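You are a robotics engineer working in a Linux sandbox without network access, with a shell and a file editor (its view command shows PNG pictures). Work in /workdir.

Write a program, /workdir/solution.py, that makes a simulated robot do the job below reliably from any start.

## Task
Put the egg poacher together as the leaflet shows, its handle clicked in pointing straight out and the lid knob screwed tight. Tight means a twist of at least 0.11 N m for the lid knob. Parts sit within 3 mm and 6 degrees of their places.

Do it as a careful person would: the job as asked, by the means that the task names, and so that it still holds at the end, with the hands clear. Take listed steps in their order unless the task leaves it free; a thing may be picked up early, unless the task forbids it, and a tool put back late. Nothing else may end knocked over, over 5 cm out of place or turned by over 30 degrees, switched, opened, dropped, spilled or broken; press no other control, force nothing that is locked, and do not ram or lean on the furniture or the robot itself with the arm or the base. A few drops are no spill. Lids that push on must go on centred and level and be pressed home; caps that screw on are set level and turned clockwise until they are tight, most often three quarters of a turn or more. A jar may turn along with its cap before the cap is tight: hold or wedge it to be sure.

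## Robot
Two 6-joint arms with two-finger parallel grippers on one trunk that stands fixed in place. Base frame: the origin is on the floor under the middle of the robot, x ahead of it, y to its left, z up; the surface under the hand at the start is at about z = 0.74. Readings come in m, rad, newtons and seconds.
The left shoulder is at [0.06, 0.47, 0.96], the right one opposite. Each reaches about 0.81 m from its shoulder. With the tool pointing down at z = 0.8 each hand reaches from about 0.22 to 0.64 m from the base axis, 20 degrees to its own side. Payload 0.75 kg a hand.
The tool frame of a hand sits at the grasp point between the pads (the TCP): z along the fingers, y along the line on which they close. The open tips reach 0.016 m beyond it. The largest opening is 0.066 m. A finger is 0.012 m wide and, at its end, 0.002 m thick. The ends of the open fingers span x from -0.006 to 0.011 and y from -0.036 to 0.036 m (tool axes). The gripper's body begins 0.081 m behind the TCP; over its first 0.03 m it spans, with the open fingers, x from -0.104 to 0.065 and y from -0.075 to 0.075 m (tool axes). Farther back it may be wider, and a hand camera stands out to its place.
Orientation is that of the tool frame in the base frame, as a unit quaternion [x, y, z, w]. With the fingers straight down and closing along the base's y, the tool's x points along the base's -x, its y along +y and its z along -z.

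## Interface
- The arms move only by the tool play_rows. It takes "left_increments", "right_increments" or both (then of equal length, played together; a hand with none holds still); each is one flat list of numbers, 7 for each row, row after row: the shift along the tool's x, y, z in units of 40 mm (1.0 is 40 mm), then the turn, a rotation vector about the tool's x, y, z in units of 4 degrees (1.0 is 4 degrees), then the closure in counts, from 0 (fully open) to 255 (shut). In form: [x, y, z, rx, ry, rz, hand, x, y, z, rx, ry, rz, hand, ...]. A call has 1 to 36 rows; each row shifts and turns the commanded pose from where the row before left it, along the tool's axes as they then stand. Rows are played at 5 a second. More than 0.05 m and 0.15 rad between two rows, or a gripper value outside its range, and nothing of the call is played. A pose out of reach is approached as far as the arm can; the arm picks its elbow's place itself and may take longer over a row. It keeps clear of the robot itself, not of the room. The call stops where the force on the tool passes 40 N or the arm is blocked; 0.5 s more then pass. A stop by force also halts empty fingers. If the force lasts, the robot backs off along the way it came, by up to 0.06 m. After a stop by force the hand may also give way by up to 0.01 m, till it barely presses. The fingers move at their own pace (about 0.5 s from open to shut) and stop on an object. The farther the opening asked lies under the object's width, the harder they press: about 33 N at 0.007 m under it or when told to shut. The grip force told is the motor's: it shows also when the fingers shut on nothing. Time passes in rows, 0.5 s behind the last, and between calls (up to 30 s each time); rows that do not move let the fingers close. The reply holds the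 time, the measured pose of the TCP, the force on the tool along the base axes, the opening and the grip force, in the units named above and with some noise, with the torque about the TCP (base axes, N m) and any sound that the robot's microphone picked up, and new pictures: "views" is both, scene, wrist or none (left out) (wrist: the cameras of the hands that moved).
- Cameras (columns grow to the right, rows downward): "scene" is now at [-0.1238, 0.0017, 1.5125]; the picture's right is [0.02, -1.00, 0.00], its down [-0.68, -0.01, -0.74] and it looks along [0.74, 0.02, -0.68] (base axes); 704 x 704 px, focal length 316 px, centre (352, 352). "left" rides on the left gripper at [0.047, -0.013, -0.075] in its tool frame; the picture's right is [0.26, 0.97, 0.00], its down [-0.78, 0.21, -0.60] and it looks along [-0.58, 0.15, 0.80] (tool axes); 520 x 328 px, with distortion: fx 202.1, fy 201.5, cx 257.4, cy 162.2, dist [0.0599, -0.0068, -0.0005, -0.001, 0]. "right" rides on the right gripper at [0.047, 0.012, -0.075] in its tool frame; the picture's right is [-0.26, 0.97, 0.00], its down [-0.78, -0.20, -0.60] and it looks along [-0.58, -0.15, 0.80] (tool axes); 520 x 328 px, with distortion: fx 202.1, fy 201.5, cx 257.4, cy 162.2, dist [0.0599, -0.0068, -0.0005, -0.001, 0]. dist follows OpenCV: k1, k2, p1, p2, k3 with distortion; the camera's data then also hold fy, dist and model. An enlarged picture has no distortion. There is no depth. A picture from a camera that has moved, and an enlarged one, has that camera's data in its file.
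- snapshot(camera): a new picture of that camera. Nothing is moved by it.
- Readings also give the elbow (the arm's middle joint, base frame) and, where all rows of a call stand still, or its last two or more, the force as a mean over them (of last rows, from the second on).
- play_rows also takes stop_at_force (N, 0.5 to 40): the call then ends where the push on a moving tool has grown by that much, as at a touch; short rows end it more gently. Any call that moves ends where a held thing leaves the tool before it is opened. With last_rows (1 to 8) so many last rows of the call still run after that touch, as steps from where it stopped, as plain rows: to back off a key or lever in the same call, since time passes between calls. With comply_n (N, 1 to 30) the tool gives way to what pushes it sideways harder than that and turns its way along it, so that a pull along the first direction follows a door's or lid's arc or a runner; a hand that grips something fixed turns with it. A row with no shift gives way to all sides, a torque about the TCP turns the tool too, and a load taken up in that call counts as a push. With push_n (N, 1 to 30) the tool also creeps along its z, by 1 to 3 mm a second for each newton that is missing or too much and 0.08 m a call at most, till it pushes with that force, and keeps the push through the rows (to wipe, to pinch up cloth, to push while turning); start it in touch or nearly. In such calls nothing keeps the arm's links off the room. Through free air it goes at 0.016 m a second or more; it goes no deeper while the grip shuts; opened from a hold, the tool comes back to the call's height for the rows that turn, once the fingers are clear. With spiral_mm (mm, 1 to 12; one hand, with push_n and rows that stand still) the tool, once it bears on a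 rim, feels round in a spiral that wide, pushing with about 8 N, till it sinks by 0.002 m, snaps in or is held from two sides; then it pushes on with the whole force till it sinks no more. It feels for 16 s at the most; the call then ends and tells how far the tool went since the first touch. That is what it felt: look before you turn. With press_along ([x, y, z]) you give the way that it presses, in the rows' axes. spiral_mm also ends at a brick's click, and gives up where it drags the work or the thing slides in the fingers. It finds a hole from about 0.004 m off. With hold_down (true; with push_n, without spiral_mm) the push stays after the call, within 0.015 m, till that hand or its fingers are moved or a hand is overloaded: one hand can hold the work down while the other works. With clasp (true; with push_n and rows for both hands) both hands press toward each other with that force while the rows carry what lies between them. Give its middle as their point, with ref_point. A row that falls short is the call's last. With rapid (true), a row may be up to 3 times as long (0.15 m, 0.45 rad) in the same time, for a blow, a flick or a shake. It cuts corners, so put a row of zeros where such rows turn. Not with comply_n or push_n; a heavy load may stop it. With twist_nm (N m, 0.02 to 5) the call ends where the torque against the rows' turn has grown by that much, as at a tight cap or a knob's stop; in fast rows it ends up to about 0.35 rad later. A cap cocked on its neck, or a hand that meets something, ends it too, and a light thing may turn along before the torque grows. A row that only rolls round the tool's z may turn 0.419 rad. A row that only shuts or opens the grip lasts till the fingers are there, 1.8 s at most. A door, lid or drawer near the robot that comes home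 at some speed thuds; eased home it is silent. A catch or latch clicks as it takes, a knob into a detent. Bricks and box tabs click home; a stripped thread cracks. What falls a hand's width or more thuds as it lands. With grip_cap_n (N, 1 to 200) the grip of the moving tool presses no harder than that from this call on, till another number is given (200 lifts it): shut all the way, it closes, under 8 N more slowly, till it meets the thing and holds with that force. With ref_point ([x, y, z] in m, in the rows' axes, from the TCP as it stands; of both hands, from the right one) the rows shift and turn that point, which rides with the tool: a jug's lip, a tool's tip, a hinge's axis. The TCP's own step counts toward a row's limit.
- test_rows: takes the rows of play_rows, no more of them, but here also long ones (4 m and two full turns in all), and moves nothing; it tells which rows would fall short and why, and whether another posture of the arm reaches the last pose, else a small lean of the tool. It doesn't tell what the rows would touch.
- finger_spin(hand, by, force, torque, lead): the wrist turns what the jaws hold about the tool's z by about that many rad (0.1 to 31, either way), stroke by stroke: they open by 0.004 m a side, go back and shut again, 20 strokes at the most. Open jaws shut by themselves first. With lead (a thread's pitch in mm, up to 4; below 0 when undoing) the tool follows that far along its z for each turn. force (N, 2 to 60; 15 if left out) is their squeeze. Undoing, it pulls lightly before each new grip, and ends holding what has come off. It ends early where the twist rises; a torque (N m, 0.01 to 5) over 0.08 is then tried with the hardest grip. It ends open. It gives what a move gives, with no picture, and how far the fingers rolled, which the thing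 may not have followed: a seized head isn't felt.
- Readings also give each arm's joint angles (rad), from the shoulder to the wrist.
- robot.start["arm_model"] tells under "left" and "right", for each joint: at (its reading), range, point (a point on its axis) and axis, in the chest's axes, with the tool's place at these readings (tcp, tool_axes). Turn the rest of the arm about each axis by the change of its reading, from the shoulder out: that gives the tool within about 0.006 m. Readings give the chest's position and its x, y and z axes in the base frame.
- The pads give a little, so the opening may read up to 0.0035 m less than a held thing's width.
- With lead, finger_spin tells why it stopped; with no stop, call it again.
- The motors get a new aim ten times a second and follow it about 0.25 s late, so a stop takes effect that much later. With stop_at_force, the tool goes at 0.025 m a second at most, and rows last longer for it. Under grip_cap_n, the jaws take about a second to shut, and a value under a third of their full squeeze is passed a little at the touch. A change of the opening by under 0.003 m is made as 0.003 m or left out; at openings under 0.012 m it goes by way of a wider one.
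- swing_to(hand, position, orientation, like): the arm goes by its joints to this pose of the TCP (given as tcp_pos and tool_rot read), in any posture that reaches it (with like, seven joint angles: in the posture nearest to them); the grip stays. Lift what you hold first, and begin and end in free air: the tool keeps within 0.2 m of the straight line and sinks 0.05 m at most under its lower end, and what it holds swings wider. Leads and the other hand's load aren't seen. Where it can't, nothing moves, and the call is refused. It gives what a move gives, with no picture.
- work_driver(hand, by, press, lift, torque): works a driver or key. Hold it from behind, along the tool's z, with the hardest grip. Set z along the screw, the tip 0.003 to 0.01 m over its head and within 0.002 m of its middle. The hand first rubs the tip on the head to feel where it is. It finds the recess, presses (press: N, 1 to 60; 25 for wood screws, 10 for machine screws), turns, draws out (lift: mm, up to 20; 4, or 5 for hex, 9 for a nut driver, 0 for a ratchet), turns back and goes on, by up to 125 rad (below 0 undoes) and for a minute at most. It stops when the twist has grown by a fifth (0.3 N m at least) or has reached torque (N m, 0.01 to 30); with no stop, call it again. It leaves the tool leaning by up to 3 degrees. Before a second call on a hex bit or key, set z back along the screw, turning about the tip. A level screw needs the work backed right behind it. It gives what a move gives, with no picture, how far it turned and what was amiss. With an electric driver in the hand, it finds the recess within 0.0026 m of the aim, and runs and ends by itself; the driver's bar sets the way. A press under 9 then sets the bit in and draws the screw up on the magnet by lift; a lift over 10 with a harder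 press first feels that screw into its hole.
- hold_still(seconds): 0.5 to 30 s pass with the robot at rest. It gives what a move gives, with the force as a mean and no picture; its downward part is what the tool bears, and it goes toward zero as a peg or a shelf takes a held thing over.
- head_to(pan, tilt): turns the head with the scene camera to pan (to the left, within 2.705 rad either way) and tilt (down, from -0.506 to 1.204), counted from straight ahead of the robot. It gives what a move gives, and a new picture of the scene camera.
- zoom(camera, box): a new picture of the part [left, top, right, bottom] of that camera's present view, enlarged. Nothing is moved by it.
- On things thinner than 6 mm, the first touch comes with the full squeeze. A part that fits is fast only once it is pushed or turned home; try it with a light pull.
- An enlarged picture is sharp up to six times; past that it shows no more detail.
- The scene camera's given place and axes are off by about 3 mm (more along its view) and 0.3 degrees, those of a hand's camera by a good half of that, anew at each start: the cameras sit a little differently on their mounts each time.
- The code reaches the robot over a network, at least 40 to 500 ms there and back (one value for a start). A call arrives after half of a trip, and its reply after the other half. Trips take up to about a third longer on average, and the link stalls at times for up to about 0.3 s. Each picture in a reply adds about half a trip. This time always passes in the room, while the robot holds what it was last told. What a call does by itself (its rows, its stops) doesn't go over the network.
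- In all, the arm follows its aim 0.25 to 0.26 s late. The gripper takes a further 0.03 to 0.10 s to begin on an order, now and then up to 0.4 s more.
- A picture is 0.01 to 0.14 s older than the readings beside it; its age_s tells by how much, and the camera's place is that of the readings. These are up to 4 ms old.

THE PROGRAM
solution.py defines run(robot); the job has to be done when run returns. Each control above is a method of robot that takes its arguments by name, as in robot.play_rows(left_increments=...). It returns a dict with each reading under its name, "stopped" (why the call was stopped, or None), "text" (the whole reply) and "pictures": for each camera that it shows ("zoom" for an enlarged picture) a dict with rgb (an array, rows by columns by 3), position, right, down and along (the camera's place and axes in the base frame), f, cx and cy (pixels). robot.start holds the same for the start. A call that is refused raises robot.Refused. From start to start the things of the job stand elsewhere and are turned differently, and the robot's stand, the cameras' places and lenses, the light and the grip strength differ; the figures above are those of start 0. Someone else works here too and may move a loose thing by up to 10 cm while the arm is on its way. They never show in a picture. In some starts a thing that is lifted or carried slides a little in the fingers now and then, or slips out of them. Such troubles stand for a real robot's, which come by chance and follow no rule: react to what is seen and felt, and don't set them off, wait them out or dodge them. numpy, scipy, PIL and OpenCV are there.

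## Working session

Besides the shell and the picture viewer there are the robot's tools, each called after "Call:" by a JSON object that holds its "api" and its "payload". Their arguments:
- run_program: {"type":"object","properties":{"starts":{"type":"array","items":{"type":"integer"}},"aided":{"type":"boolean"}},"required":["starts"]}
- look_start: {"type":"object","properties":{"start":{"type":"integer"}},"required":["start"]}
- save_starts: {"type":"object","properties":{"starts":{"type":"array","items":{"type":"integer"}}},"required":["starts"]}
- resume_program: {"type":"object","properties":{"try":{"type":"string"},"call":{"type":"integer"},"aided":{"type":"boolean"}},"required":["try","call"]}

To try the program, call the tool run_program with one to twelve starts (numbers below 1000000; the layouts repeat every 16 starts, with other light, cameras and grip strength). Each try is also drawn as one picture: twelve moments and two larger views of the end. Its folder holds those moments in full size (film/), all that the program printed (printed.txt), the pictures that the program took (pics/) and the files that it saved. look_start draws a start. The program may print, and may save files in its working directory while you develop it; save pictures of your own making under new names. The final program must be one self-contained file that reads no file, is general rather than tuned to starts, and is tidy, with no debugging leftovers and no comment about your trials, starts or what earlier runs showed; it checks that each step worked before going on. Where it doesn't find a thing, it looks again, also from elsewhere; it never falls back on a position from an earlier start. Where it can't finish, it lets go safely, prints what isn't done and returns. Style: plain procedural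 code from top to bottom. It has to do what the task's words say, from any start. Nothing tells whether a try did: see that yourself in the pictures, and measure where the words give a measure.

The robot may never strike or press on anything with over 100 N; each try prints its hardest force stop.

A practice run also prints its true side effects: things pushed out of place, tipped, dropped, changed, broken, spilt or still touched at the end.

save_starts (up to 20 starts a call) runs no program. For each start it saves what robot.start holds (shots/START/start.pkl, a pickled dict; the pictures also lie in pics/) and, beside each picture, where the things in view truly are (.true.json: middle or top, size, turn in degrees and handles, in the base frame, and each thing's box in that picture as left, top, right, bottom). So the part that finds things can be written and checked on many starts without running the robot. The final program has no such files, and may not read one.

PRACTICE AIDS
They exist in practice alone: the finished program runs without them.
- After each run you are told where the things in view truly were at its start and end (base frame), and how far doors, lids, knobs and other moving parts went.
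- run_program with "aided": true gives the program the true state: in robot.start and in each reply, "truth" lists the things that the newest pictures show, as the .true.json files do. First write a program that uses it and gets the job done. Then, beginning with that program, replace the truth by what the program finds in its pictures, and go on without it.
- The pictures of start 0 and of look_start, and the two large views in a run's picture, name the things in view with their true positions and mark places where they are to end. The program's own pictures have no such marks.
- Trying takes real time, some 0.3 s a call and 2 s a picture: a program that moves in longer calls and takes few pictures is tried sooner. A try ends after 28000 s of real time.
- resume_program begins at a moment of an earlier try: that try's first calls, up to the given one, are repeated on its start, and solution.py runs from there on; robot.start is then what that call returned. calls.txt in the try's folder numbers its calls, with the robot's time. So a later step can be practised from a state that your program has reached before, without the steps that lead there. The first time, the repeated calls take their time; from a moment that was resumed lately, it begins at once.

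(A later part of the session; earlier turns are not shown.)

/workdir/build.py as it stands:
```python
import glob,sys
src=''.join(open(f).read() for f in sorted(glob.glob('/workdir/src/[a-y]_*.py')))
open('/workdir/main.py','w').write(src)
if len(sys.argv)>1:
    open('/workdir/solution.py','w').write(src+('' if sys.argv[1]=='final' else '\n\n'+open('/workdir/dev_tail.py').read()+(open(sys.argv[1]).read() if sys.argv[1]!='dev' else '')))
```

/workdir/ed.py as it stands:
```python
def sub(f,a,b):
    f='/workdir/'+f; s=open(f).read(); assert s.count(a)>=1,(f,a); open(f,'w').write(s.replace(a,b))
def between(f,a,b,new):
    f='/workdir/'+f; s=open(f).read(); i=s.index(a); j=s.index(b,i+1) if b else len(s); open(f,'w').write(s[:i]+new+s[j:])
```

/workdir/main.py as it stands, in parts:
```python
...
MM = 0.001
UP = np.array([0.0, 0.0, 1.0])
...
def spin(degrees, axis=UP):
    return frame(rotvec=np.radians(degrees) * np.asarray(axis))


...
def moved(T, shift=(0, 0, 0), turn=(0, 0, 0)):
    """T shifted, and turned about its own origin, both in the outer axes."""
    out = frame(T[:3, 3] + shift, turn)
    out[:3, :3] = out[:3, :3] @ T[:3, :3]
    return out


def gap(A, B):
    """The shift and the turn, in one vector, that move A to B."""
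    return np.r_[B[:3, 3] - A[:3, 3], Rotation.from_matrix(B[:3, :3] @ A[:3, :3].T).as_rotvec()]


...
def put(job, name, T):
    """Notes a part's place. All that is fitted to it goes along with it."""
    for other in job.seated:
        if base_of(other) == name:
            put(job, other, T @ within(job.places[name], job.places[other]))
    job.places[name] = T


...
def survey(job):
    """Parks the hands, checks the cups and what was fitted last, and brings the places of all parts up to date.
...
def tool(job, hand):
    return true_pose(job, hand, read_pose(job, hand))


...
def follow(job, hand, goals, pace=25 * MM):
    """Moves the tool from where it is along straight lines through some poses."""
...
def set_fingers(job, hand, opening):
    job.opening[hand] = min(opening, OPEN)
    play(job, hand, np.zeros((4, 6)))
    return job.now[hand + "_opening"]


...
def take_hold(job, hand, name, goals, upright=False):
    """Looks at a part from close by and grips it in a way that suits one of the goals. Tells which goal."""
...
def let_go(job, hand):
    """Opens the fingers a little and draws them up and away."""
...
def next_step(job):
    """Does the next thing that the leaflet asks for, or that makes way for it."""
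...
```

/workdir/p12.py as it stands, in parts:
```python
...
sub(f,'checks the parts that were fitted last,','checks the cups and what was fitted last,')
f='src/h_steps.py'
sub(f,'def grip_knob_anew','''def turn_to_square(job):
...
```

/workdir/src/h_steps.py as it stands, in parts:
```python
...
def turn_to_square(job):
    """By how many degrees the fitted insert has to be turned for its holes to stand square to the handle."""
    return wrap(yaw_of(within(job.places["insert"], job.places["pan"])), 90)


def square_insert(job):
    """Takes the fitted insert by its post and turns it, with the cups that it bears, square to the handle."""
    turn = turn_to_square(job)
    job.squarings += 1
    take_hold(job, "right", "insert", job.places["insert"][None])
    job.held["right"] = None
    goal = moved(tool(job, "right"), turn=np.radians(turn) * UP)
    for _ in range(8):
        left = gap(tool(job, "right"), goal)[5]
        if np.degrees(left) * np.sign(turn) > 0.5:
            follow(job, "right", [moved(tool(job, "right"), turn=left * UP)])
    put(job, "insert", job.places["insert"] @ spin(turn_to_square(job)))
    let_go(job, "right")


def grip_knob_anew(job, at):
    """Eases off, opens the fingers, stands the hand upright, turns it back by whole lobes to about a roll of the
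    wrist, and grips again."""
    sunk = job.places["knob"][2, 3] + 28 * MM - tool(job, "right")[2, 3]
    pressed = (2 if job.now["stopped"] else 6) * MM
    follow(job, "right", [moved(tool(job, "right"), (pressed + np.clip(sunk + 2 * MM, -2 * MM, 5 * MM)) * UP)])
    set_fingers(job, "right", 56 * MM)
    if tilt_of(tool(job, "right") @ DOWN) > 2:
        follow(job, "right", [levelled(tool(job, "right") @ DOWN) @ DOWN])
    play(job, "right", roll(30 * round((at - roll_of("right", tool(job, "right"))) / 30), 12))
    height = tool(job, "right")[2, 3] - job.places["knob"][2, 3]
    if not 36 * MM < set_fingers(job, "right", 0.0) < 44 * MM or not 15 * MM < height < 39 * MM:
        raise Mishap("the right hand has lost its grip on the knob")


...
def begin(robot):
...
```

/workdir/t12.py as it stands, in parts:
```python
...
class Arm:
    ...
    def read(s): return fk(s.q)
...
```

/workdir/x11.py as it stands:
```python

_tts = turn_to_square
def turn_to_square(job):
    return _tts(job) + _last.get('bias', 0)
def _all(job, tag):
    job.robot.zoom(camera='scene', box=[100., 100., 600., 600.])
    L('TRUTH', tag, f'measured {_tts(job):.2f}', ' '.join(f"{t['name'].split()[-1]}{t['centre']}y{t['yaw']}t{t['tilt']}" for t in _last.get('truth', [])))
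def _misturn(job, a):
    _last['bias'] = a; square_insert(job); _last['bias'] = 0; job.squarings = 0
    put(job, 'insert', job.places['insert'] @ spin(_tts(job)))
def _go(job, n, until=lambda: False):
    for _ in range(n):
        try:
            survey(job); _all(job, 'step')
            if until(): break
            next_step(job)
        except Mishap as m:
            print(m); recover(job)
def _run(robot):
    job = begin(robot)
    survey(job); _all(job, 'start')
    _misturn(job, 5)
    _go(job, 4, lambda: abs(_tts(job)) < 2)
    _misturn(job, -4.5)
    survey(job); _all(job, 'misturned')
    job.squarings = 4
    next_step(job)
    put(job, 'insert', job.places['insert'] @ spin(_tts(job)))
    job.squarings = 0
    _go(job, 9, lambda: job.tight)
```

```bash
cd /workdir && sed -n '20,49p;68,97p;116,145p' runs/045_start43/log.txt | cut -c1-190
```

```text
> square_insert
  > take_hold right insert 
    #534 t746 play r n26 d[ 152.1  466.2 -184.8] g0 -> [ 491.3 -164.8  883.3] yaw 28.0 ax [ 1.3 -2.3] F[-7.5 -5.4  0.5] M[ 0.13 -0.18  0.02] op 65.7   
    > sight right insert
      > single_out  insert
        single insert 0.86 [-0.  0. -0. -0.]
      d/005_see_insert score 0.62 [ 488.4 -149.4  797.3] yaw -2.1 ax [0. 0.] moved [-0.5  6.7  3.3] [ 0.   0.  -1.5] lean [ 1.2 -4.2]
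    #536 t748 play r n4 d[  2.4  18.8 -15.9] g0 -> [ 493.2 -145.5  867.4] yaw 27.3 ax [ 1.6 -3.6] F[-7.4 -5.4  1.9] M[-0.16  0.19  0.07] op 65.7   
    > sight right insert
      > single_out  insert
        single insert 0.87 [-0.  0. -0.  0.]
      d/006_see_insert score 0.66 [ 487.5 -148.9  798. ] yaw -2.2 ax [0. 0.] moved [-0.8  0.5  0.7] [ 0.   0.  -0.1] lean [ 1.2 -4. ]
    #538 t750 play r n4 d[0. 0. 0.] g124 -> [ 493.5 -145.2  867.5] yaw 27.3 ax [ 1.6 -3.6] F[-5.8 -4.4 -0.4] M[-0.13  0.15  0.02] op 33.8   
    > lower right [ 491.1 -147.   828. ] yaw 0.0 ax [0. 0.] 
      #539 t752 play r n3 d[  0.    0.1 -11.9] g124 -> [ 495.  -142.5  860.4] yaw 27.1 ax [ 1.1 -4.5] F[0.7 0.7 1.6] M[-0.16  0.16  0.01] op 33.8   
      #540 t753 play r n3 d[-1.9 -2.8 -9.7] g124 -> [ 493.7 -144.2  849.7] yaw 26.7 ax [ 1.6 -4. ] F[0.8 0.8 3.1] M[-0.12  0.18  0.03] op 33.8   
      #541 t754 play r n2 d[-1.2 -1.7 -6.5] g124 -> [ 492.2 -146.   840.9] yaw 26.7 ax [ 1.4 -3.9] F[2.2 1.7 2.3] M[-0.14  0.19 -0.01] op 33.8   
      #542 t755 play r n2 d[-0.3 -0.4 -3.9] g124 -> [ 493.  -146.7  838.6] yaw 26.8 ax [ 1.2 -3.6] F[-1.6 -2.8  0.9] M[ 0.13 -0.13 -0.02] op 33.8   
      #543 t756 play r n2 d[-1.   0.1 -3.2] g124 -> [ 492.4 -147.2  836.5] yaw 26.8 ax [ 1.3 -3.6] F[1.6 1.5 3. ] M[-0.08  0.2   0.02] op 33.8   
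      #544 t756 play r n2 d[-0.6  0.4 -2.6] g124 -> [ 492.6 -147.1  834.2] yaw 26.8 ax [ 1.3 -3.6] F[0.3 0.4 3.2] M[-0.09  0.2   0.03] op 33.8   
      #545 t758 play r n2 d[-0.9  0.2 -2.5] g124 -> [ 491.  -146.9  831. ] yaw 26.7 ax [ 1.7 -3.6] F[-1.4 -0.6  3.2] M[-0.06  0.02  0.03] op 33.8   
      #546 t758 play r n2 d[ 0.  -0.1 -2.5] g124 -> [ 491.2 -146.9  829.1] yaw 26.6 ax [ 1.7 -3.6] F[ 0.1 -0.4  2.4] M[-0.12  0.1   0.01] op 33.8   
      short [0.1 0.1 1.1]
    #547 t760 play r n4 d[0. 0. 0.] g255 -> [ 491.2 -146.9  828.9] yaw 26.6 ax [ 1.7 -3.6] F[1.7 0.3 5.8] M[-0.14  0.18 -0.01] op 16.7   
  #548 t761 play r n2 d[-0. -0. -0.] g255 -> [ 491.3 -146.9  828.7] yaw 31.0 ax [ 1.7 -3.7] F[-3.5 -2.2  4.8] M[-0.06 -0.1  -0.16] op 16.5   
  #549 t762 play r n2 d[ 0. -0. -0.] g255 -> [ 491.3 -146.9  828.7] yaw 32.3 ax [ 1.7 -3.7] F[-2.1 -1.4  4.7] M[-0.07 -0.06 -0.2 ] op 16.5   
  > let_go right
    #550 t763 play r n2 d[0. 0. 5.] g255 -> [ 490.4 -147.6  828.7] yaw 33.4 ax [ 1.9 -3.5] F[-1.2 -1.1  0.2] M[ 0.09 -0.25 -0.05] op 16.5   
    #551 t764 play r n4 d[0. 0. 0.] g129 -> [ 489.2 -148.2  828.6] yaw 33.7 ax [ 2.3 -3.3] F[-4.3 -2.8  0.3] M[ 0.09 -0.22  0.02] op 32.7   
    #552 t767 play r n10 d[ 7.   4.7 69.7] g129 -> [ 491.7 -146.4  882.1] yaw 33.1 ax [ 3.2 -2.8] F[ 0.8  0.3 -4.3] M[ 0.1  -0.21 -0.01] op 32.7   
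> square_insert
  > take_hold right insert 
    #557 t781 play r n26 d[ 135.3  472.4 -179.1] g0 -> [ 493.7 -160.3  885.7] yaw 31.9 ax [ 1.5 -2.8] F[-7.2 -6.  -0.8] M[ 0.09 -0.15 -0.01] op 65.5   
    > sight right insert
      > single_out  insert
        single insert 0.86 [ 0.  0. -0.  0.]
      d/011_see_insert score 0.58 [ 486.5 -148.5  797.3] yaw 1.6 ax [0. 0.] moved [-0.9  7.3  3.4] [ 0.   0.  -1.6] lean [ 1.3 -4. ]
    #559 t784 play r n4 d[ -1.7  15.6 -18.3] g0 -> [ 493.  -146.3  871. ] yaw 31.1 ax [ 1.  -3.9] F[-0.9 -1.4  1.6] M[-0.16  0.15  0.01] op 65.5   
    > sight right insert
      > single_out  insert
        single insert 0.83 [ 0.  0. -0. -0.]
      d/012_see_insert score 0.48 [ 486.1 -148.6  797.8] yaw 1.6 ax [0. 0.] moved [-0.4 -0.1  0.5] [0. 0. 0.] lean [ 1.2 -4. ]
    #561 t786 play r n4 d[0. 0. 0.] g124 -> [ 493.  -146.   868.9] yaw 31.1 ax [ 1.2 -3.7] F[-8.2 -5.8  0. ] M[ 0.12 -0.16  0.01] op 33.6   
    > lower right [ 489.5 -146.5  827.8] yaw 0.0 ax [0. 0.] 
      #562 t787 play r n3 d[ -0.8   1.4 -12. ] g124 -> [ 494.3 -143.3  860.6] yaw 30.7 ax [ 1.  -4.1] F[ 0.2 -0.2  2.5] M[-0.17  0.13  0.03] op 33.6   
      #563 t788 play r n3 d[-2.6 -1.6 -9.8] g124 -> [ 490.6 -145.   847.9] yaw 30.6 ax [ 1.7 -3.6] F[-5.5 -4.  -0.3] M[ 0.13 -0.14  0.  ] op 33.6   
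      #564 t789 play r n2 d[ 0.1 -0.5 -6. ] g124 -> [ 490.4 -145.2  841.6] yaw 30.2 ax [ 1.3 -3.9] F[3.2 2.2 1.6] M[-0.12  0.14  0.02] op 33.6   
      #565 t790 play r n2 d[-0.1 -0.5 -4.1] g124 -> [ 490.3 -144.9  838.5] yaw 30.3 ax [ 1.4 -3.8] F[-2.9 -1.7  1.9] M[0.01 0.02 0.  ] op 33.6   
      #566 t791 play r n2 d[-0.2 -0.8 -3.2] g124 -> [ 490.2 -145.1  837.5] yaw 30.3 ax [ 1.3 -3.9] F[-0.7  0.5  2.1] M[-0.11  0.18  0.03] op 33.6   
      #567 t792 play r n2 d[-0.1 -0.7 -2.9] g124 -> [ 489.7 -145.2  835. ] yaw 30.3 ax [ 1.3 -3.9] F[1.8 0.7 3.3] M[-0.11  0.16  0.  ] op 33.6   
      #568 t793 play r n2 d[ 0.1 -0.7 -2.5] g124 -> [ 489.4 -146.7  830.3] yaw 30.7 ax [ 1.8 -3.8] F[-3.6 -2.5  0.9] M[ 0.01 -0.13  0.  ] op 33.6   
      #569 t794 play r n2 d[ 0.   0.1 -2.5] g124 -> [ 488.8 -146.8  828.2] yaw 30.7 ax [ 1.9 -3.8] F[-2.2 -1.3  1.9] M[-0.12  0.03  0.03] op 33.6   
      short [-0.7 -0.3  0.4]
    #570 t796 play r n4 d[0. 0. 0.] g255 -> [ 489.7 -147.   828. ] yaw 30.7 ax [ 1.7 -3.7] F[ 0.8 -0.2  5.7] M[-0.07  0.24  0.01] op 16.7   
  #571 t797 play r n2 d[-0.  0.  0.] g255 -> [ 489.9 -147.   828. ] yaw 28.7 ax [ 1.6 -3.9] F[2.9 1.1 6.4] M[-0.17  0.2   0.17] op 16.7   
  #572 t798 play r n2 d[-0. -0. -0.] g255 -> [ 489.4 -147.1  828. ] yaw 27.4 ax [ 1.9 -3.8] F[-5.6 -4.4  2.3] M[ 0.02 -0.25  0.15] op 16.7   
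  > let_go right
    #573 t799 play r n2 d[0. 0. 5.] g255 -> [ 489.  -148.4  828.1] yaw 26.4 ax [ 2.1 -3.6] F[-4.4 -3.  -2. ] M[ 0.13 -0.32  0.  ] op 16.7   
    #574 t800 play r n4 d[0. 0. 0.] g129 -> [ 488.6 -148.3  828.2] yaw 26.3 ax [ 2.3 -3.7] F[-3.6 -2.3  0. ] M[ 0.15 -0.15 -0.04] op 32.7   
    #575 t802 play r n9 d[ 5.8  4.8 69.4] g129 -> [ 490.8 -145.9  881.6] yaw 28.3 ax [ 3.5 -2.9] F[ 2.1  1.5 -4.3] M[ 0.08 -0.21 -0.01] op 32.7   
> square_insert
  > take_hold right insert 
    #580 t817 play r n26 d[ 140.   470.6 -180.3] g0 -> [ 489.7 -159.8  884.9] yaw 30.5 ax [ 0.9 -2.7] F[-7.2 -5.6 -1.2] M[ 0.15 -0.18 -0.01] op 65.7   
    > sight right insert
      > single_out  insert
        single insert 0.88 [-0. -0.  0. -0.]
      d/017_see_insert score 0.67 [ 485.3 -149.1  797.3] yaw 0.2 ax [0. 0.] moved [-1.1  7.   3.3] [ 0.   0.  -1.5] lean [ 1.3 -4. ]
    #582 t819 play r n4 d[  0.8  14.2 -17.7] g0 -> [ 490.6 -147.5  867.2] yaw 29.6 ax [ 1.8 -3.3] F[-7.3 -4.9  1.1] M[-0.15  0.16  0.02] op 65.7   
    > sight right insert
      > single_out  insert
        single insert 0.85 [ 0.  0. -0.  0.]
      d/018_see_insert score 0.59 [ 485.  -148.7  797.8] yaw 0.2 ax [0. 0.] moved [-0.4  0.4  0.5] [ 0.  0. -0.] lean [ 1.2 -3.9]
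    #584 t821 play r n4 d[0. 0. 0.] g124 -> [ 490.9 -147.2  867.3] yaw 29.6 ax [ 1.8 -3.3] F[-5.2 -4.6  0.5] M[-0.12  0.11  0.  ] op 33.6   
    > lower right [ 488.4 -146.7  827.8] yaw 0.0 ax [0. 0.] 
      #585 t822 play r n3 d[  0.1   2.3 -11.8] g124 -> [ 493.8 -143.4  858.7] yaw 29.3 ax [ 1.1 -4.2] F[-0.8 -1.   2.8] M[-0.12  0.14  0.07] op 33.6   
      #586 t824 play r n3 d[-3.2 -1.7 -9.3] g124 -> [ 490.3 -144.6  848.2] yaw 29.2 ax [ 1.2 -3.8] F[-0.5  0.6  1.9] M[-0.01  0.01  0.05] op 33.6   
      #587 t824 play r n2 d[-0.6 -1.  -6.1] g124 -> [ 489.6 -145.6  843.4] yaw 29.2 ax [ 1.1 -3.9] F[1.7 0.8 2.1] M[-0.16  0.13  0.05] op 33.6   
      #588 t825 play r n2 d[-0.2 -0.3 -4.7] g124 -> [ 488.2 -145.2  838. ] yaw 29.0 ax [ 1.6 -3.8] F[ 0.  -0.6  2.7] M[-0.14  0.15  0.05] op 33.6   
      #589 t826 play r n2 d[ 0.5 -0.8 -3.1] g124 -> [ 488.5 -145.5  835.3] yaw 29.0 ax [ 1.6 -3.8] F[-1.   0.2  2.6] M[-0.15  0.13  0.03] op 33.6   
      #590 t827 play r n2 d[ 0.2 -0.7 -2.5] g124 -> [ 487.8 -146.5  831.2] yaw 28.9 ax [ 1.7 -3.7] F[-3.8 -2.2  1.8] M[-0.02  0.01 -0.04] op 33.6   
      #591 t828 play r n2 d[ 0.4 -0.1 -2.5] g124 -> [ 488.3 -147.3  829.8] yaw 28.9 ax [ 1.8 -3.7] F[-1.4 -0.7  1.6] M[-0.12  0.15  0.06] op 33.6   
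      #592 t829 play r n2 d[-0.   0.3 -2.5] g124 -> [ 488.7 -147.2  828.3] yaw 28.9 ax [ 1.7 -3.7] F[-1.7 -0.7  2.6] M[-0.13  0.11  0.01] op 33.6   
      short [ 0.3 -0.5  0.5]
    #593 t831 play r n4 d[0. 0. 0.] g255 -> [ 489.1 -147.7  827.9] yaw 28.9 ax [ 1.7 -3.7] F[-2.6 -1.9  4.7] M[-0.09  0.03  0.01] op 16.7   
  #594 t832 play r n2 d[0. 0. 0.] g255 -> [ 489.8 -147.4  828.1] yaw 24.3 ax [ 1.6 -3.8] F[-0.9 -1.5  5. ] M[-0.14 -0.09  0.22] op 16.7   
  #595 t833 play r n2 d[ 0.  0. -0.] g255 -> [ 489.4 -147.3  828.1] yaw 22.7 ax [ 1.7 -3.9] F[ 0.3 -0.4  5.6] M[-0.05  0.17  0.17] op 16.7   
  > let_go right
    #596 t834 play r n2 d[0. 0. 5.] g255 -> [ 489.2 -148.1  828. ] yaw 22.0 ax [ 1.8 -3.7] F[-2.3 -2.  -2.1] M[ 0.21 -0.26 -0.02] op 16.7   
    #597 t835 play r n4 d[0. 0. 0.] g129 -> [ 488.1 -149.2  828.5] yaw 21.7 ax [ 2.2 -3.3] F[-6.1 -3.9 -0.5] M[ 0.13 -0.18 -0.02] op 32.7   
    #598 t838 play r n9 d[ 6.6  5.1 69.2] g129 -> [ 491.7 -144.9  882.1] yaw 23.0 ax [ 3.4 -3.2] F[ 2.4  0.6 -4.8] M[ 0.15 -0.12  0.  ] op 32.7   
```

```bash
cd /workdir && python3 - <<'E'
from ed import *
between('src/h_steps.py','def square_insert','def grip_knob_anew','''def square_insert(job):
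    """Takes the fitted insert by its post, eases it off its ledge and turns it, with the cups that it bears, square
    to the handle."""
    turn = turn_to_square(job)
    job.squarings += 1
    take_hold(job, "right", "insert", job.places["insert"][None])
    job.held["right"] = None
    follow(job, "right", [moved(tool(job, "right"), 7 * MM * UP)])
    goal = moved(tool(job, "right"), turn=np.radians(turn) * UP)
    for _ in range(8):
        left = gap(tool(job, "right"), goal)[5]
        if np.degrees(left) * np.sign(turn) > 0.5:
            follow(job, "right", [moved(tool(job, "right"), turn=left * UP)])
    put(job, "insert", job.places["insert"] @ spin(turn_to_square(job)))
    set_fingers(job, "right", 34 * MM)
    let_go(job, "right")


''')
E
python3 - <<'E'
s=open('/workdir/x11.py').read()
s=s[:s.index('def _run')]+'''def _run(robot):
    job = begin(robot)
    survey(job); _all(job, 'start')
    for a in (5, 0, -5, 0):
        _misturn(job, a)
        survey(job); _all(job, f'bias {a}')
'''
open('/workdir/x12.py','w').write(s)
E
python3 build.py x12.py
```

```text
(no output)
```

Call:
{"api": "resume_program", "payload": {"try": "027_start43", "call": 529, "aided": true}}

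```text
start 43: the program ran to its end; ended at 890 s after 101 calls; force stops 0; side effects: none; picture: runs/046_start43/film.png
truly, at the start (base frame, m): poacher insert middle [0.629, 0.301, 0.766], turned 12.0 degrees; poaching cup middle [0.337, 0.099, 0.762], turned -47.0 degrees; poaching cup middle [0.372, 0.243, 0.767], turned -66.0 degrees; poaching cup middle [0.43, -0.087, 0.774], turned -148.0 degrees; poaching cup middle [0.336, -0.1, 0.762], turned -13.0 degrees; glass poacher lid middle [0.642, -0.448, 0.784], turned 135.0 degrees; lid knob middle [0.342, -0.254, 0.754], turned -112.0 degrees; pan handle middle [0.425, -0.338, 0.775], turned -90.0 degrees; poacher pan middle [0.59, -0.038, 0.781], turned -90.0 degrees; beech pastry board middle [0.55, -0.07, 0.756], turned -90.0 degrees
truly, at the end (base frame, m): poacher insert middle [0.485, -0.151, 0.808], turned 0.0 degrees; poaching cup middle [0.521, -0.188, 0.795], turned -42.0 degrees; poaching cup middle [0.521, -0.115, 0.795], turned 47.0 degrees; poaching cup middle [0.447, -0.115, 0.795], turned 137.0 degrees; poaching cup middle [0.447, -0.188, 0.795], turned -137.0 degrees; glass poacher lid middle [0.642, -0.448, 0.784], turned 135.0 degrees; lid knob middle [0.342, -0.254, 0.754], turned -112.0 degrees; pan handle middle [0.486, -0.335, 0.791], turned -89.0 degrees; pepper pot middle [0.305, -0.755, 0.773], turned -90.0 degrees; salt pot middle [0.305, -0.835, 0.773], turned -90.0 degrees
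```

```bash
cd /workdir && grep "TRUTH\|g255\|g124 ->.*op 3[23].[0-9] *$" runs/046_start43/log.txt | grep -v "^      #" | sed 's/lid\[.*knob[^ ]* [^ ]* [^ ]*//; s/ pot.*//' | cut -c1-290
```

```text
TRUTH start measured 0.67 insert[0.49, -0.151, 0.808]y-1.0t0 cup[0.526, -0.189, 0.795]y-43.0t0 cup[0.528, -0.116, 0.795]y47.0t0 cup[0.454, -0.114, 0.795]y136.0t0 cup[0.452, -0.188, 0.795]y-137.0t0  handle[0.488, -0.336, 0.791]y-89.0t0
    #538 t750 play r n4 d[0. 0. 0.] g124 -> [ 494.2 -144.5  867.2] yaw 27.3 ax [ 1.7 -4.1] F[-6.9 -4.9 -0.3] M[ 0.02 -0.13 -0.03] op 33.8   
    #547 t760 play r n4 d[0. 0. 0.] g255 -> [ 491.6 -147.   828.5] yaw 26.5 ax [ 1.6 -3.7] F[1.  1.3 7.1] M[-0.19  0.15  0.  ] op 16.7   
  #548 t761 play r n2 d[0. 0. 7.] g255 -> [ 491.2 -147.3  828.6] yaw 26.5 ax [ 1.8 -3.7] F[2.1 1.7 0.9] M[ 0.16 -0.24  0.01] op 16.7   
  #549 t762 play r n2 d[ 0. -0. -0.] g255 -> [ 489.5 -148.   828.5] yaw 31.6 ax [ 2.2 -3.4] F[-0.2 -1.2  0.6] M[ 0.13  0.06 -0.07] op 16.7   
  #550 t763 play r n2 d[ 0. -0.  0.] g255 -> [ 489.6 -147.9  828.5] yaw 32.2 ax [ 2.1 -3.6] F[3.4 3.1 3.3] M[-0.19  0.12 -0.12] op 16.7   
  #551 t765 play r n4 d[0. 0. 0.] g124 -> [ 488.8 -148.2  829.6] yaw 33.0 ax [ 2.5 -3.2] F[-1.1 -1.2  0.7] M[-0.13  0.14  0.  ] op 33.6   
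    #552 t766 play r n2 d[0. 0. 5.] g124 -> [ 488.2 -148.7  829.8] yaw 33.1 ax [ 2.6 -3.2] F[-3.9 -2.7 -0.5] M[ 0.07 -0.17 -0.01] op 33.6   
TRUTH bias 5 measured -5.11 insert[0.488, -0.152, 0.808]y5.0t0 cup[0.527, -0.185, 0.795]y-37.0t0 cup[0.521, -0.112, 0.795]y53.0t0 cup[0.448, -0.119, 0.795]y141.0t0 cup[0.454, -0.192, 0.795]y-131.0t0  handle[0.488, -0.336, 0.791]y-89.0t0
    #563 t789 play r n4 d[0. 0. 0.] g124 -> [ 491.7 -145.4  867.6] yaw 33.2 ax [ 1.2 -3.7] F[0.1 0.1 0.8] M[-0.05  0.11  0.05] op 33.6   
    #571 t798 play r n4 d[0. 0. 0.] g255 -> [ 489.8 -147.3  828.5] yaw 32.7 ax [ 1.6 -3.5] F[-8.2 -5.1  1.4] M[ 0.18 -0.21 -0.01] op 16.7   
  #572 t799 play r n2 d[0. 0. 7.] g255 -> [ 488.5 -148.1  830.1] yaw 32.7 ax [ 2.  -3.2] F[-3.9 -3.1 -2.3] M[ 0.16 -0.18  0.  ] op 16.7   
  #573 t800 play r n2 d[0. 0. 0.] g255 -> [ 488.  -147.7  830.1] yaw 27.7 ax [ 2.2 -3.3] F[-3.5 -2.2 -1.7] M[ 0.06 -0.2   0.  ] op 16.7   
  #574 t801 play r n4 d[0. 0. 0.] g124 -> [ 488.  -147.6  830.2] yaw 27.7 ax [ 2.2 -3.3] F[-2.8 -0.7 -0.1] M[ 0.04 -0.07  0.01] op 33.6   
    #575 t802 play r n2 d[0. 0. 5.] g124 -> [ 486.9 -148.4  830.5] yaw 27.7 ax [ 2.7 -3.1] F[-2.8 -2.6 -2. ] M[ 0.12 -0.15 -0.02] op 33.6   
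TRUTH bias 0 measured -0.27 insert[0.487, -0.151, 0.808]y0.0t0 cup[0.523, -0.187, 0.795]y-43.0t0 cup[0.523, -0.114, 0.795]y48.0t0 cup[0.45, -0.114, 0.795]y137.0t0 cup[0.45, -0.187, 0.795]y-137.0t0  handle[0.488, -0.336, 0.791]y-89.0t0
    #586 t825 play r n4 d[0. 0. 0.] g124 -> [ 489.8 -143.4  868.2] yaw 28.3 ax [ 1.6 -3.9] F[-2.5 -0.7  1.4] M[-0.08  0.08  0.  ] op 33.6   
    #595 t835 play r n4 d[0. 0. 0.] g255 -> [ 488.3 -146.8  827.2] yaw 27.7 ax [ 1.7 -3.6] F[ 1.4 -0.3  5.5] M[-0.3   0.11  0.02] op 16.7   
  #596 t836 play r n2 d[-0.  0.  7.] g255 -> [ 487.7 -147.1  827.1] yaw 27.7 ax [ 1.7 -3.6] F[ 2.3  2.1 -0.4] M[ 0.06 -0.33  0.01] op 16.7   
  #597 t837 play r n2 d[0. 0. 0.] g255 -> [ 487.4 -147.8  828.7] yaw 23.8 ax [ 2.1 -3.3] F[-2.6 -2.4 -1.5] M[ 0.09 -0.26  0.14] op 16.7   
  #598 t838 play r n2 d[0. 0. 0.] g255 -> [ 487.6 -147.8  828.7] yaw 22.1 ax [ 2.2 -3.5] F[ 0.4 -0.2 -1.2] M[-0.07 -0.07  0.11] op 16.7   
  #599 t839 play r n4 d[0. 0. 0.] g124 -> [ 486.5 -147.   828.7] yaw 21.7 ax [ 2.6 -3.6] F[-2.7 -2.6  0.4] M[ 0.08 -0.16  0.01] op 33.8   
    #600 t840 play r n2 d[0. 0. 5.] g124 -> [ 484.5 -148.2  829.1] yaw 21.7 ax [ 3.1 -3.3] F[-2.3 -2.4 -2.3] M[ 0.11 -0.19  0.  ] op 33.8   
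TRUTH bias -5 measured 3.74 insert[0.486, -0.151, 0.808]y-4.0t0 cup[0.52, -0.19, 0.795]y-47.0t0 cup[0.525, -0.116, 0.795]y44.0t0 cup[0.452, -0.112, 0.795]y133.0t0 cup[0.447, -0.185, 0.795]y-141.0t0  handle[0.487, -0.335, 0.791]y-89.0t0
    #611 t863 play r n4 d[0. 0. 0.] g124 -> [ 488.5 -145.5  869.8] yaw 39.4 ax [ 1.4 -3.6] F[-5.4 -4.9  1.3] M[-0.11  0.12 -0.01] op 33.8   
    #620 t873 play r n4 d[0. 0. 0.] g255 -> [ 487.8 -145.9  827.7] yaw 38.7 ax [ 1.4 -3.7] F[1.6 1.4 5.8] M[-0.15  0.17  0.04] op 16.7   
  #621 t874 play r n2 d[0. 0. 7.] g255 -> [ 486.7 -146.7  827.8] yaw 38.6 ax [ 1.7 -3.4] F[-0.1 -0.7 -1.5] M[ 0.14 -0.25 -0.01] op 16.7   
  #622 t875 play r n2 d[ 0. -0.  0.] g255 -> [ 485.8 -146.8  828.8] yaw 42.0 ax [ 2.  -3.4] F[ 0.4  0.8 -1.5] M[-0.09  0.07 -0.06] op 16.7   
  #623 t876 play r n4 d[0. 0. 0.] g124 -> [ 485.8 -146.8  828.7] yaw 42.3 ax [ 2.2 -3.3] F[2.1 1.7 0.6] M[-0.12  0.13 -0.03] op 33.6   
    #624 t877 play r n2 d[0. 0. 5.] g124 -> [ 483.8 -148.5  829. ] yaw 42.9 ax [ 2.7 -3. ] F[-3.3 -3.1 -1.4] M[ 0.12 -0.15 -0.01] op 33.6   
TRUTH bias 0 measured 0.16 insert[0.485, -0.151, 0.808]y0.0t0 cup[0.521, -0.188, 0.795]y-42.0t0 cup[0.521, -0.115, 0.795]y47.0t0 cup[0.447, -0.115, 0.795]y137.0t0 cup[0.447, -0.188, 0.795]y-137.0t0  handle[0.486, -0.335, 0.791]y-89.0t0
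```

```bash
cd /workdir && python3 - <<'E'
s=open('/workdir/x11.py').read()
s=s[:s.index('def _run')]+'''def _run(robot):
    job = begin(robot)
    survey(job); _all(job, 'start')
    _misturn(job, -5)
    survey(job); _all(job, 'misturned')
    job.squarings = 4
    next_step(job)
    put(job, 'insert', job.places['insert'] @ spin(_tts(job)))
    job.squarings = 0
    _go(job, 9, lambda: job.tight)
'''
open('/workdir/x13.py','w').write(s)
E
python3 build.py x13.py
```

```text
(no output)
```

Call:
{"api": "resume_program", "payload": {"try": "027_start43", "call": 529, "aided": true}}

```text
start 43: the program ran to its end; ended at 1274 s after 323 calls; force stops 0; side effects: none; picture: runs/047_start43/film.png
truly, at the start (base frame, m): poacher insert middle [0.629, 0.301, 0.766], turned 12.0 degrees; poaching cup middle [0.337, 0.099, 0.762], turned -47.0 degrees; poaching cup middle [0.372, 0.243, 0.767], turned -66.0 degrees; poaching cup middle [0.43, -0.087, 0.774], turned -148.0 degrees; poaching cup middle [0.336, -0.1, 0.762], turned -13.0 degrees; glass poacher lid middle [0.642, -0.448, 0.784], turned 135.0 degrees; lid knob middle [0.342, -0.254, 0.754], turned -112.0 degrees; pan handle middle [0.425, -0.338, 0.775], turned -90.0 degrees; poacher pan middle [0.59, -0.038, 0.781], turned -90.0 degrees; beech pastry board middle [0.55, -0.07, 0.756], turned -90.0 degrees
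truly, at the end (base frame, m): poacher insert middle [0.486, -0.152, 0.808], turned -1.0 degrees; poaching cup middle [0.522, -0.189, 0.795], turned -43.0 degrees; poaching cup middle [0.523, -0.115, 0.795], turned 47.0 degrees; poaching cup middle [0.45, -0.115, 0.795], turned 136.0 degrees; poaching cup middle [0.449, -0.189, 0.795], turned -137.0 degrees; glass poacher lid middle [0.488, -0.152, 0.836], turned 150.0 degrees; lid knob middle [0.488, -0.152, 0.872], turned -102.0 degrees; pan handle middle [0.487, -0.337, 0.791], turned -89.0 degrees; pepper pot middle [0.305, -0.755, 0.773], turned -90.0 degrees; salt pot middle [0.305, -0.835, 0.773], turned -90.0 degrees
the right hand was stopped: stopped in row 5 (right hand): the held thing left the tool; the commanded pose is now the measured one
```

```bash
cd /workdir && grep -n "TRUTH\|^> \|^  single\|^    single\|sits\|PRINT\|is_in\|off seat\|see_" runs/047_start43/log.txt | sed 's/ pot.*//; s/knob\[[^h]*//' | cut -c1-330 | head -130
```

```text
2:> survey
10:    single insert 0.76 [ 2.4  0.7 -0.  -0.5]
12:    d/001_sits_cup1 score 0.90 True [-0.3 -0.7 -0.  -0.1  0.1  2.2]
14:    d/002_sits_cup4 score 0.91 True [ 0.3 -0.3 -0.  -0.2 -0.   1.5]
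16:    d/003_sits_cup3 score 0.88 True [-0.3 -0.3 -0.   0.1  0.1 -1.8]
18:    d/004_sits_cup2 score 0.93 True [ 1.  -0.9 -0.  -0.2 -0.   2.8]
19:TRUTH start measured 0.67 insert[0.49, -0.151, 0.808]y-1.0t0 cup[0.526, -0.189, 0.795]y-43.0t0 cup[0.528, -0.116, 0.795]y47.0t0 cup[0.454, -0.114, 0.795]y136.0t0 cup[0.452, -0.188, 0.795]y-137.0t0 lid[0.642, -0.448, 0.784]y135.0t7 handle[0.488, -0.336, 0.791]y-89.0t0
20:> square_insert
26:      d/005_see_insert score 0.65 [ 488.4 -149.4  797.4] yaw -2.1 ax [0. 0.] moved [-0.5  6.7  3.5] [ 0.   0.  -1.5] lean [ 1.2 -4.1]
31:      d/006_see_insert score 0.65 [ 487.6 -148.8  798. ] yaw -2.2 ax [0. 0.] moved [-0.8  0.5  0.6] [ 0.   0.  -0.1] lean [ 1.2 -4. ]
52:> survey
60:    single insert 0.79 [-2.  -0.1 -0.1 -4.4]
62:    d/007_sits_cup1 score 0.89 True [-0.3 -0.9 -0.  -0.2  0.   1.7]
64:    d/008_sits_cup4 score 0.92 True [ 0.5 -0.6 -0.  -0.2 -0.   1. ]
66:    d/009_sits_cup3 score 0.90 True [-0.4 -0.1 -0.   0.   0.1 -2. ]
68:    d/010_sits_cup2 score 0.92 True [ 0.5 -0.5  0.  -0.1 -0.   2.2]
69:TRUTH misturned measured 4.45 insert[0.488, -0.152, 0.808]y-5.0t0 cup[0.521, -0.191, 0.795]y-47.0t0 cup[0.528, -0.118, 0.795]y43.0t0 cup[0.454, -0.113, 0.795]y132.0t0 cup[0.448, -0.185, 0.795]y-141.0t0 lid[0.642, -0.448, 0.784]y135.0t7 handle[0.488, -0.336, 0.791]y-89.0t0
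70:> put_on lid
76:      d/011_see_pan score 0.54 [ 483.9 -151.7  754.9] yaw -91.1 ax [0. 0.] moved [-3.4  4.3  3. ] [ 0.   0.  -1.2] lean [ 1.4 -4.2]
81:      d/012_see_pan score 0.59 [ 484.9 -151.4  755.1] yaw -91.3 ax [0. 0.] moved [1.1 0.4 0.3] [ 0.   0.  -0.2] lean [ 1.4 -4.2]
85:        d/013_see_lid score 0.81 [ 638.8 -448.6  752.5] yaw 0.1 ax [ 4.9 -5.4] moved [2.3 2.1 0.4] [0.1 0.7 0.1] lean [ 1.3 -4.3]
88:        d/014_see_lid score 0.86 [ 638.9 -448.   753.1] yaw 0.1 ax [ 4.9 -5.4] moved [0.1 0.6 0.5] [-0.  -0.  -0.1] lean [ 1.3 -4.3]
129:  > is_in [ 484.9 -151.4  804.9] yaw 13.7 ax [0. 0.]
132:    off seat True [ 0.4  0.6  1.4 -0.1  0.2  0.6]
133:> let_go right
137:> survey
145:    single insert 0.81 [ 0.3  0.   0.  -4.5]
147:    d/019_sits_cup1 score 0.00 True [-0.3 -1.  -0.  -0.2 -0.   2.5]
149:    d/020_sits_cup4 score 0.00 True [ 0.5 -0.6 -0.  -0.1  0.   1.2]
151:    d/021_sits_cup3 score 0.00 True [-0.3 -0.2 -0.  -0.1  0.  -1.9]
153:    d/022_sits_cup2 score 0.00 True [ 0.5 -0.5 -0.  -0.1 -0.   2. ]
155:    d/023_sits_lid score 0.71 True [-0.5 -0.7 -0.  -0.3 -0.1  0.1]
156:TRUTH step measured 4.54 insert[0.488, -0.152, 0.808]y-5.0t0 cup[0.521, -0.192, 0.795]y-47.0t0 cup[0.527, -0.118, 0.795]y43.0t0 cup[0.454, -0.113, 0.795]y132.0t0 cup[0.448, -0.186, 0.795]y-141.0t0 lid[0.487, -0.152, 0.836]y148.0t0 handle[0.487, -0.336, 0.791]y-89.0t0
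157:> shift lid
161:      d/024_see_lid score 0.76 [ 485.7 -151.4  804. ] yaw 15.7 ax [0. 0.] moved [-0.7  5.4  1.3] [0.  0.  0.4] lean [ 2.4 -4.1]
164:      d/025_see_lid score 0.75 [ 485.9 -150.8  807. ] yaw 16.1 ax [0. 0.] moved [0.2 0.6 3. ] [0.  0.  0.4] lean [ 1.6 -4. ]
206:> survey
214:    single insert 0.89 [-0.3  0.1 -0.1  0.2]
216:    d/028_sits_cup1 score 0.90 True [-0.4 -1.  -0.  -0.1  0.1  1.7]
218:    d/029_sits_cup4 score 0.92 True [ 0.5 -0.7 -0.  -0.1 -0.   1.1]
220:    d/030_sits_cup3 score 0.91 True [-0.4 -0.2 -0.   0.   0.2 -1.9]
222:    d/031_sits_cup2 score 0.92 True [ 0.6 -0.6 -0.  -0.2 -0.   1.8]
225:TRUTH step measured 4.33 insert[0.488, -0.152, 0.808]y-5.0t0 cup[0.521, -0.192, 0.795]y-47.0t0 cup[0.527, -0.118, 0.795]y43.0t0 cup[0.454, -0.113, 0.795]y132.0t0 cup[0.448, -0.186, 0.795]y-141.0t0 lid[0.636, -0.337, 0.785]y151.0t0 handle[0.487, -0.336, 0.791]y-89.0t0
226:> square_insert
232:      d/033_see_insert score 0.68 [ 485.  -148.8  797.3] yaw -6.0 ax [0. 0.] moved [-1.4  7.5  3.5] [ 0.   0.  -1.6] lean [ 1.3 -3.7]
237:      d/034_see_insert score 0.58 [ 485.1 -148.5  797.8] yaw -5.9 ax [0. 0.] moved [0.1 0.3 0.5] [0. 0. 0.] lean [ 1.2 -3.8]
257:> survey
265:    single insert 0.79 [-0.9  0.2  0.  -0.2]
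267:    d/035_sits_cup1 score 0.90 True [-0.3 -0.8 -0.  -0.1  0.1  1.7]
269:    d/036_sits_cup4 score 0.92 True [ 0.5 -0.4 -0.  -0.1  0.   1.1]
271:    d/037_sits_cup3 score 0.88 True [-0.5 -0.6 -0.   0.1  0.1 -2.6]
273:    d/038_sits_cup2 score 0.92 True [ 0.6 -0.8 -0.  -0.2  0.   2. ]
274:TRUTH step measured 0.16 insert[0.486, -0.152, 0.808]y-1.0t0 cup[0.522, -0.188, 0.795]y-43.0t0 cup[0.523, -0.115, 0.795]y48.0t0 cup[0.449, -0.115, 0.795]y136.0t0 cup[0.448, -0.189, 0.795]y-137.0t0 lid[0.636, -0.337, 0.785]y151.0t0 handle[0.487, -0.336, 0.791]y-89.0t0
275:> put_on lid
281:      d/039_see_pan score 0.62 [ 485.2 -150.8  754.9] yaw -91.5 ax [0. 0.] moved [-0.8  5.3  3. ] [ 0.   0.  -1.6] lean [ 1.4 -3.9]
286:      d/040_see_pan score 0.59 [ 485.6 -150.8  755.5] yaw -91.5 ax [0. 0.] moved [ 0.4 -0.1  0.6] [ 0.  0. -0.] lean [ 1.5 -3.9]
290:        d/041_see_lid score 0.70 [ 635.9 -339.3  754.7] yaw 0.5 ax [0. 0.] moved [0.5 4.2 3.6] [0.  0.  0.2] lean [ 1.5 -3.8]
293:        d/042_see_lid score 0.72 [ 635.6 -338.6  755.1] yaw 1.0 ax [0. 0.] moved [-0.3  0.6  0.4] [0.  0.  0.4] lean [ 1.2 -3.7]
307:PRINT the right hand was stopped: stopped in row 5 (right hand): the held thing left the tool; the commanded pose is now the measured one
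308:> clear_hands
335:> survey
343:    single insert 0.85 [ 0.   0.1  0.  -0.1]
345:    d/044_sits_cup1 score 0.90 True [-0.4 -0.8 -0.1 -0.1  0.1  1.7]
347:    d/045_sits_cup4 score 0.92 True [ 0.5 -0.5 -0.  -0.1  0.   1.1]
349:    d/046_sits_cup3 score 0.87 True [-0.5 -0.6 -0.   0.1  0.1 -2.4]
351:    d/047_sits_cup2 score 0.93 True [ 0.6 -0.8 -0.  -0.2  0.   2. ]
354:TRUTH step measured 0.26 insert[0.486, -0.152, 0.808]y-1.0t0 cup[0.522, -0.188, 0.795]y-43.0t0 cup[0.523, -0.115, 0.795]y48.0t0 cup[0.449, -0.115, 0.795]y136.0t0 cup[0.448, -0.189, 0.795]y-137.0t0 lid[0.626, -0.355, 0.785]y151.0t0 handle[0.487, -0.336, 0.791]y-89.0t0
355:> put_on lid
361:      d/049_see_pan score 0.63 [ 484.5 -151.1  754.3] yaw -91.5 ax [0. 0.] moved [-1.4  5.   2.4] [ 0.   0.  -1.7] lean [ 1.6 -3.8]
366:      d/050_see_pan score 0.63 [ 485.4 -150.9  754.8] yaw -91.6 ax [0. 0.] moved [0.8 0.2 0.5] [ 0.   0.  -0.1] lean [ 1.5 -3.8]
370:        d/051_see_lid score 0.77 [ 625.7 -356.3  754.7] yaw -1.5 ax [0. 0.] moved [0.6 4.7 3.2] [0.  0.  0.2] lean [ 1.4 -3.7]
373:        d/052_see_lid score 0.80 [ 625.5 -355.5  754.8] yaw -1.0 ax [0. 0.] moved [-0.2  0.8  0.1] [0.  0.  0.5] lean [ 1.2 -3.7]
413:  > is_in [ 485.4 -150.9  804.7] yaw -1.6 ax [0. 0.]
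416:    off seat True [-1.3  0.   2.5  0.1  0.6  0.2]
417:> let_go right
421:> survey
429:    single insert 0.80 [ 0.2 -0.2  0.   0. ]
431:    d/057_sits_cup1 score 0.00 True [-0.4 -1.  -0.1 -0.2  0.   2.3]
433:    d/058_sits_cup4 score 0.00 True [ 0.4 -0.3 -0.   0.2  0.2  0.6]
435:    d/059_sits_cup3 score 0.00 True [-0.5 -0.7 -0.  -0.1  0.  -2.3]
437:    d/060_sits_cup2 score 0.00 True [ 0.5 -0.9 -0.  -0.2  0.1  2.1]
439:    d/061_sits_lid score 0.71 True [-0.  -1.2 -0.  -0.2 -0.1  0.7]
440:TRUTH step measured 0.26 insert[0.486, -0.152, 0.808]y-1.0t0 cup[0.522, -0.188, 0.795]y-43.0t0 cup[0.523, -0.115, 0.795]y48.0t0 cup[0.449, -0.115, 0.795]y136.0t0 cup[0.448, -0.189, 0.795]y-137.0t0 lid[0.487, -0.152, 0.836]y152.0t0 handle[0.487, -0.336, 0.791]y-89.0t0
441:> put_on knob
447:      d/062_see_lid score 0.76 [ 485.4 -152.2  805.8] yaw -0.8 ax [0. 0.] moved [-0.5  4.8  3. ] [ 0.   0.  -1.8] lean [ 1.5 -4.1]
452:      d/063_see_lid score 0.79 [ 485.4 -152.   806.4] yaw -0.6 ax [0. 0.] moved [0.  0.2 0.7] [0.  0.  0.2] lean [ 1.5 -4.2]
456:        d/064_see_knob score 0.75 [ 340.1 -251.1  742.7] yaw 36.7 ax [0. 0.] moved [-0.1  6.8  1.6] [ 0.   0.  -1.4] lean [ 1.5 -4.2]
459:        d/065_see_knob score 0.68 [ 340.1 -251.   742.8] yaw 37.1 ax [0. 0.] moved [0.1 0.2 0.1] [0.  0.  0.4] lean [ 1.5 -4.2]
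500:  > is_in [ 485.4 -152.   860.1] yaw 44.4 ax [0. 0.]
501:    off seat True [-0.6  1.3  5.9 -0.   0.7  0.7]
502:  > is_in [ 485.4 -152.   860.1] yaw 44.4 ax [0. 0.]
503:    off seat True [-0.6  1.3  5.9 -0.   0.7  0.7]
504:  > is_in [ 485.4 -152.   860.1] yaw 44.4 ax [0. 0.]
505:    off seat True [-0.6  1.3  5.9 -0.   0.7  0.7]
506:> tighten_knob
554:> survey
562:    single insert 0.78 [ 0.5  0.7 -0.  -0.1]
564:    single lid 0.70 [0.7 1.6 0.  0.1]
566:    d/069_sits_knob score 0.78 True [ 0.3 -0.   0.  -0.4  0.   1.3]
567:TRUTH step measured 0.39 insert[0.486, -0.152, 0.808]y-1.0t0 cup[0.522, -0.189, 0.795]y-43.0t0 cup[0.523, -0.115, 0.795]y47.0t0 cup[0.45, -0.115, 0.795]y136.0t0 cup[0.449, -0.189, 0.795]y-137.0t0 lid[0.488, -0.152, 0.836]y150.0t0 handle[0.487, -0.337, 0.791]y-89.0t0
```

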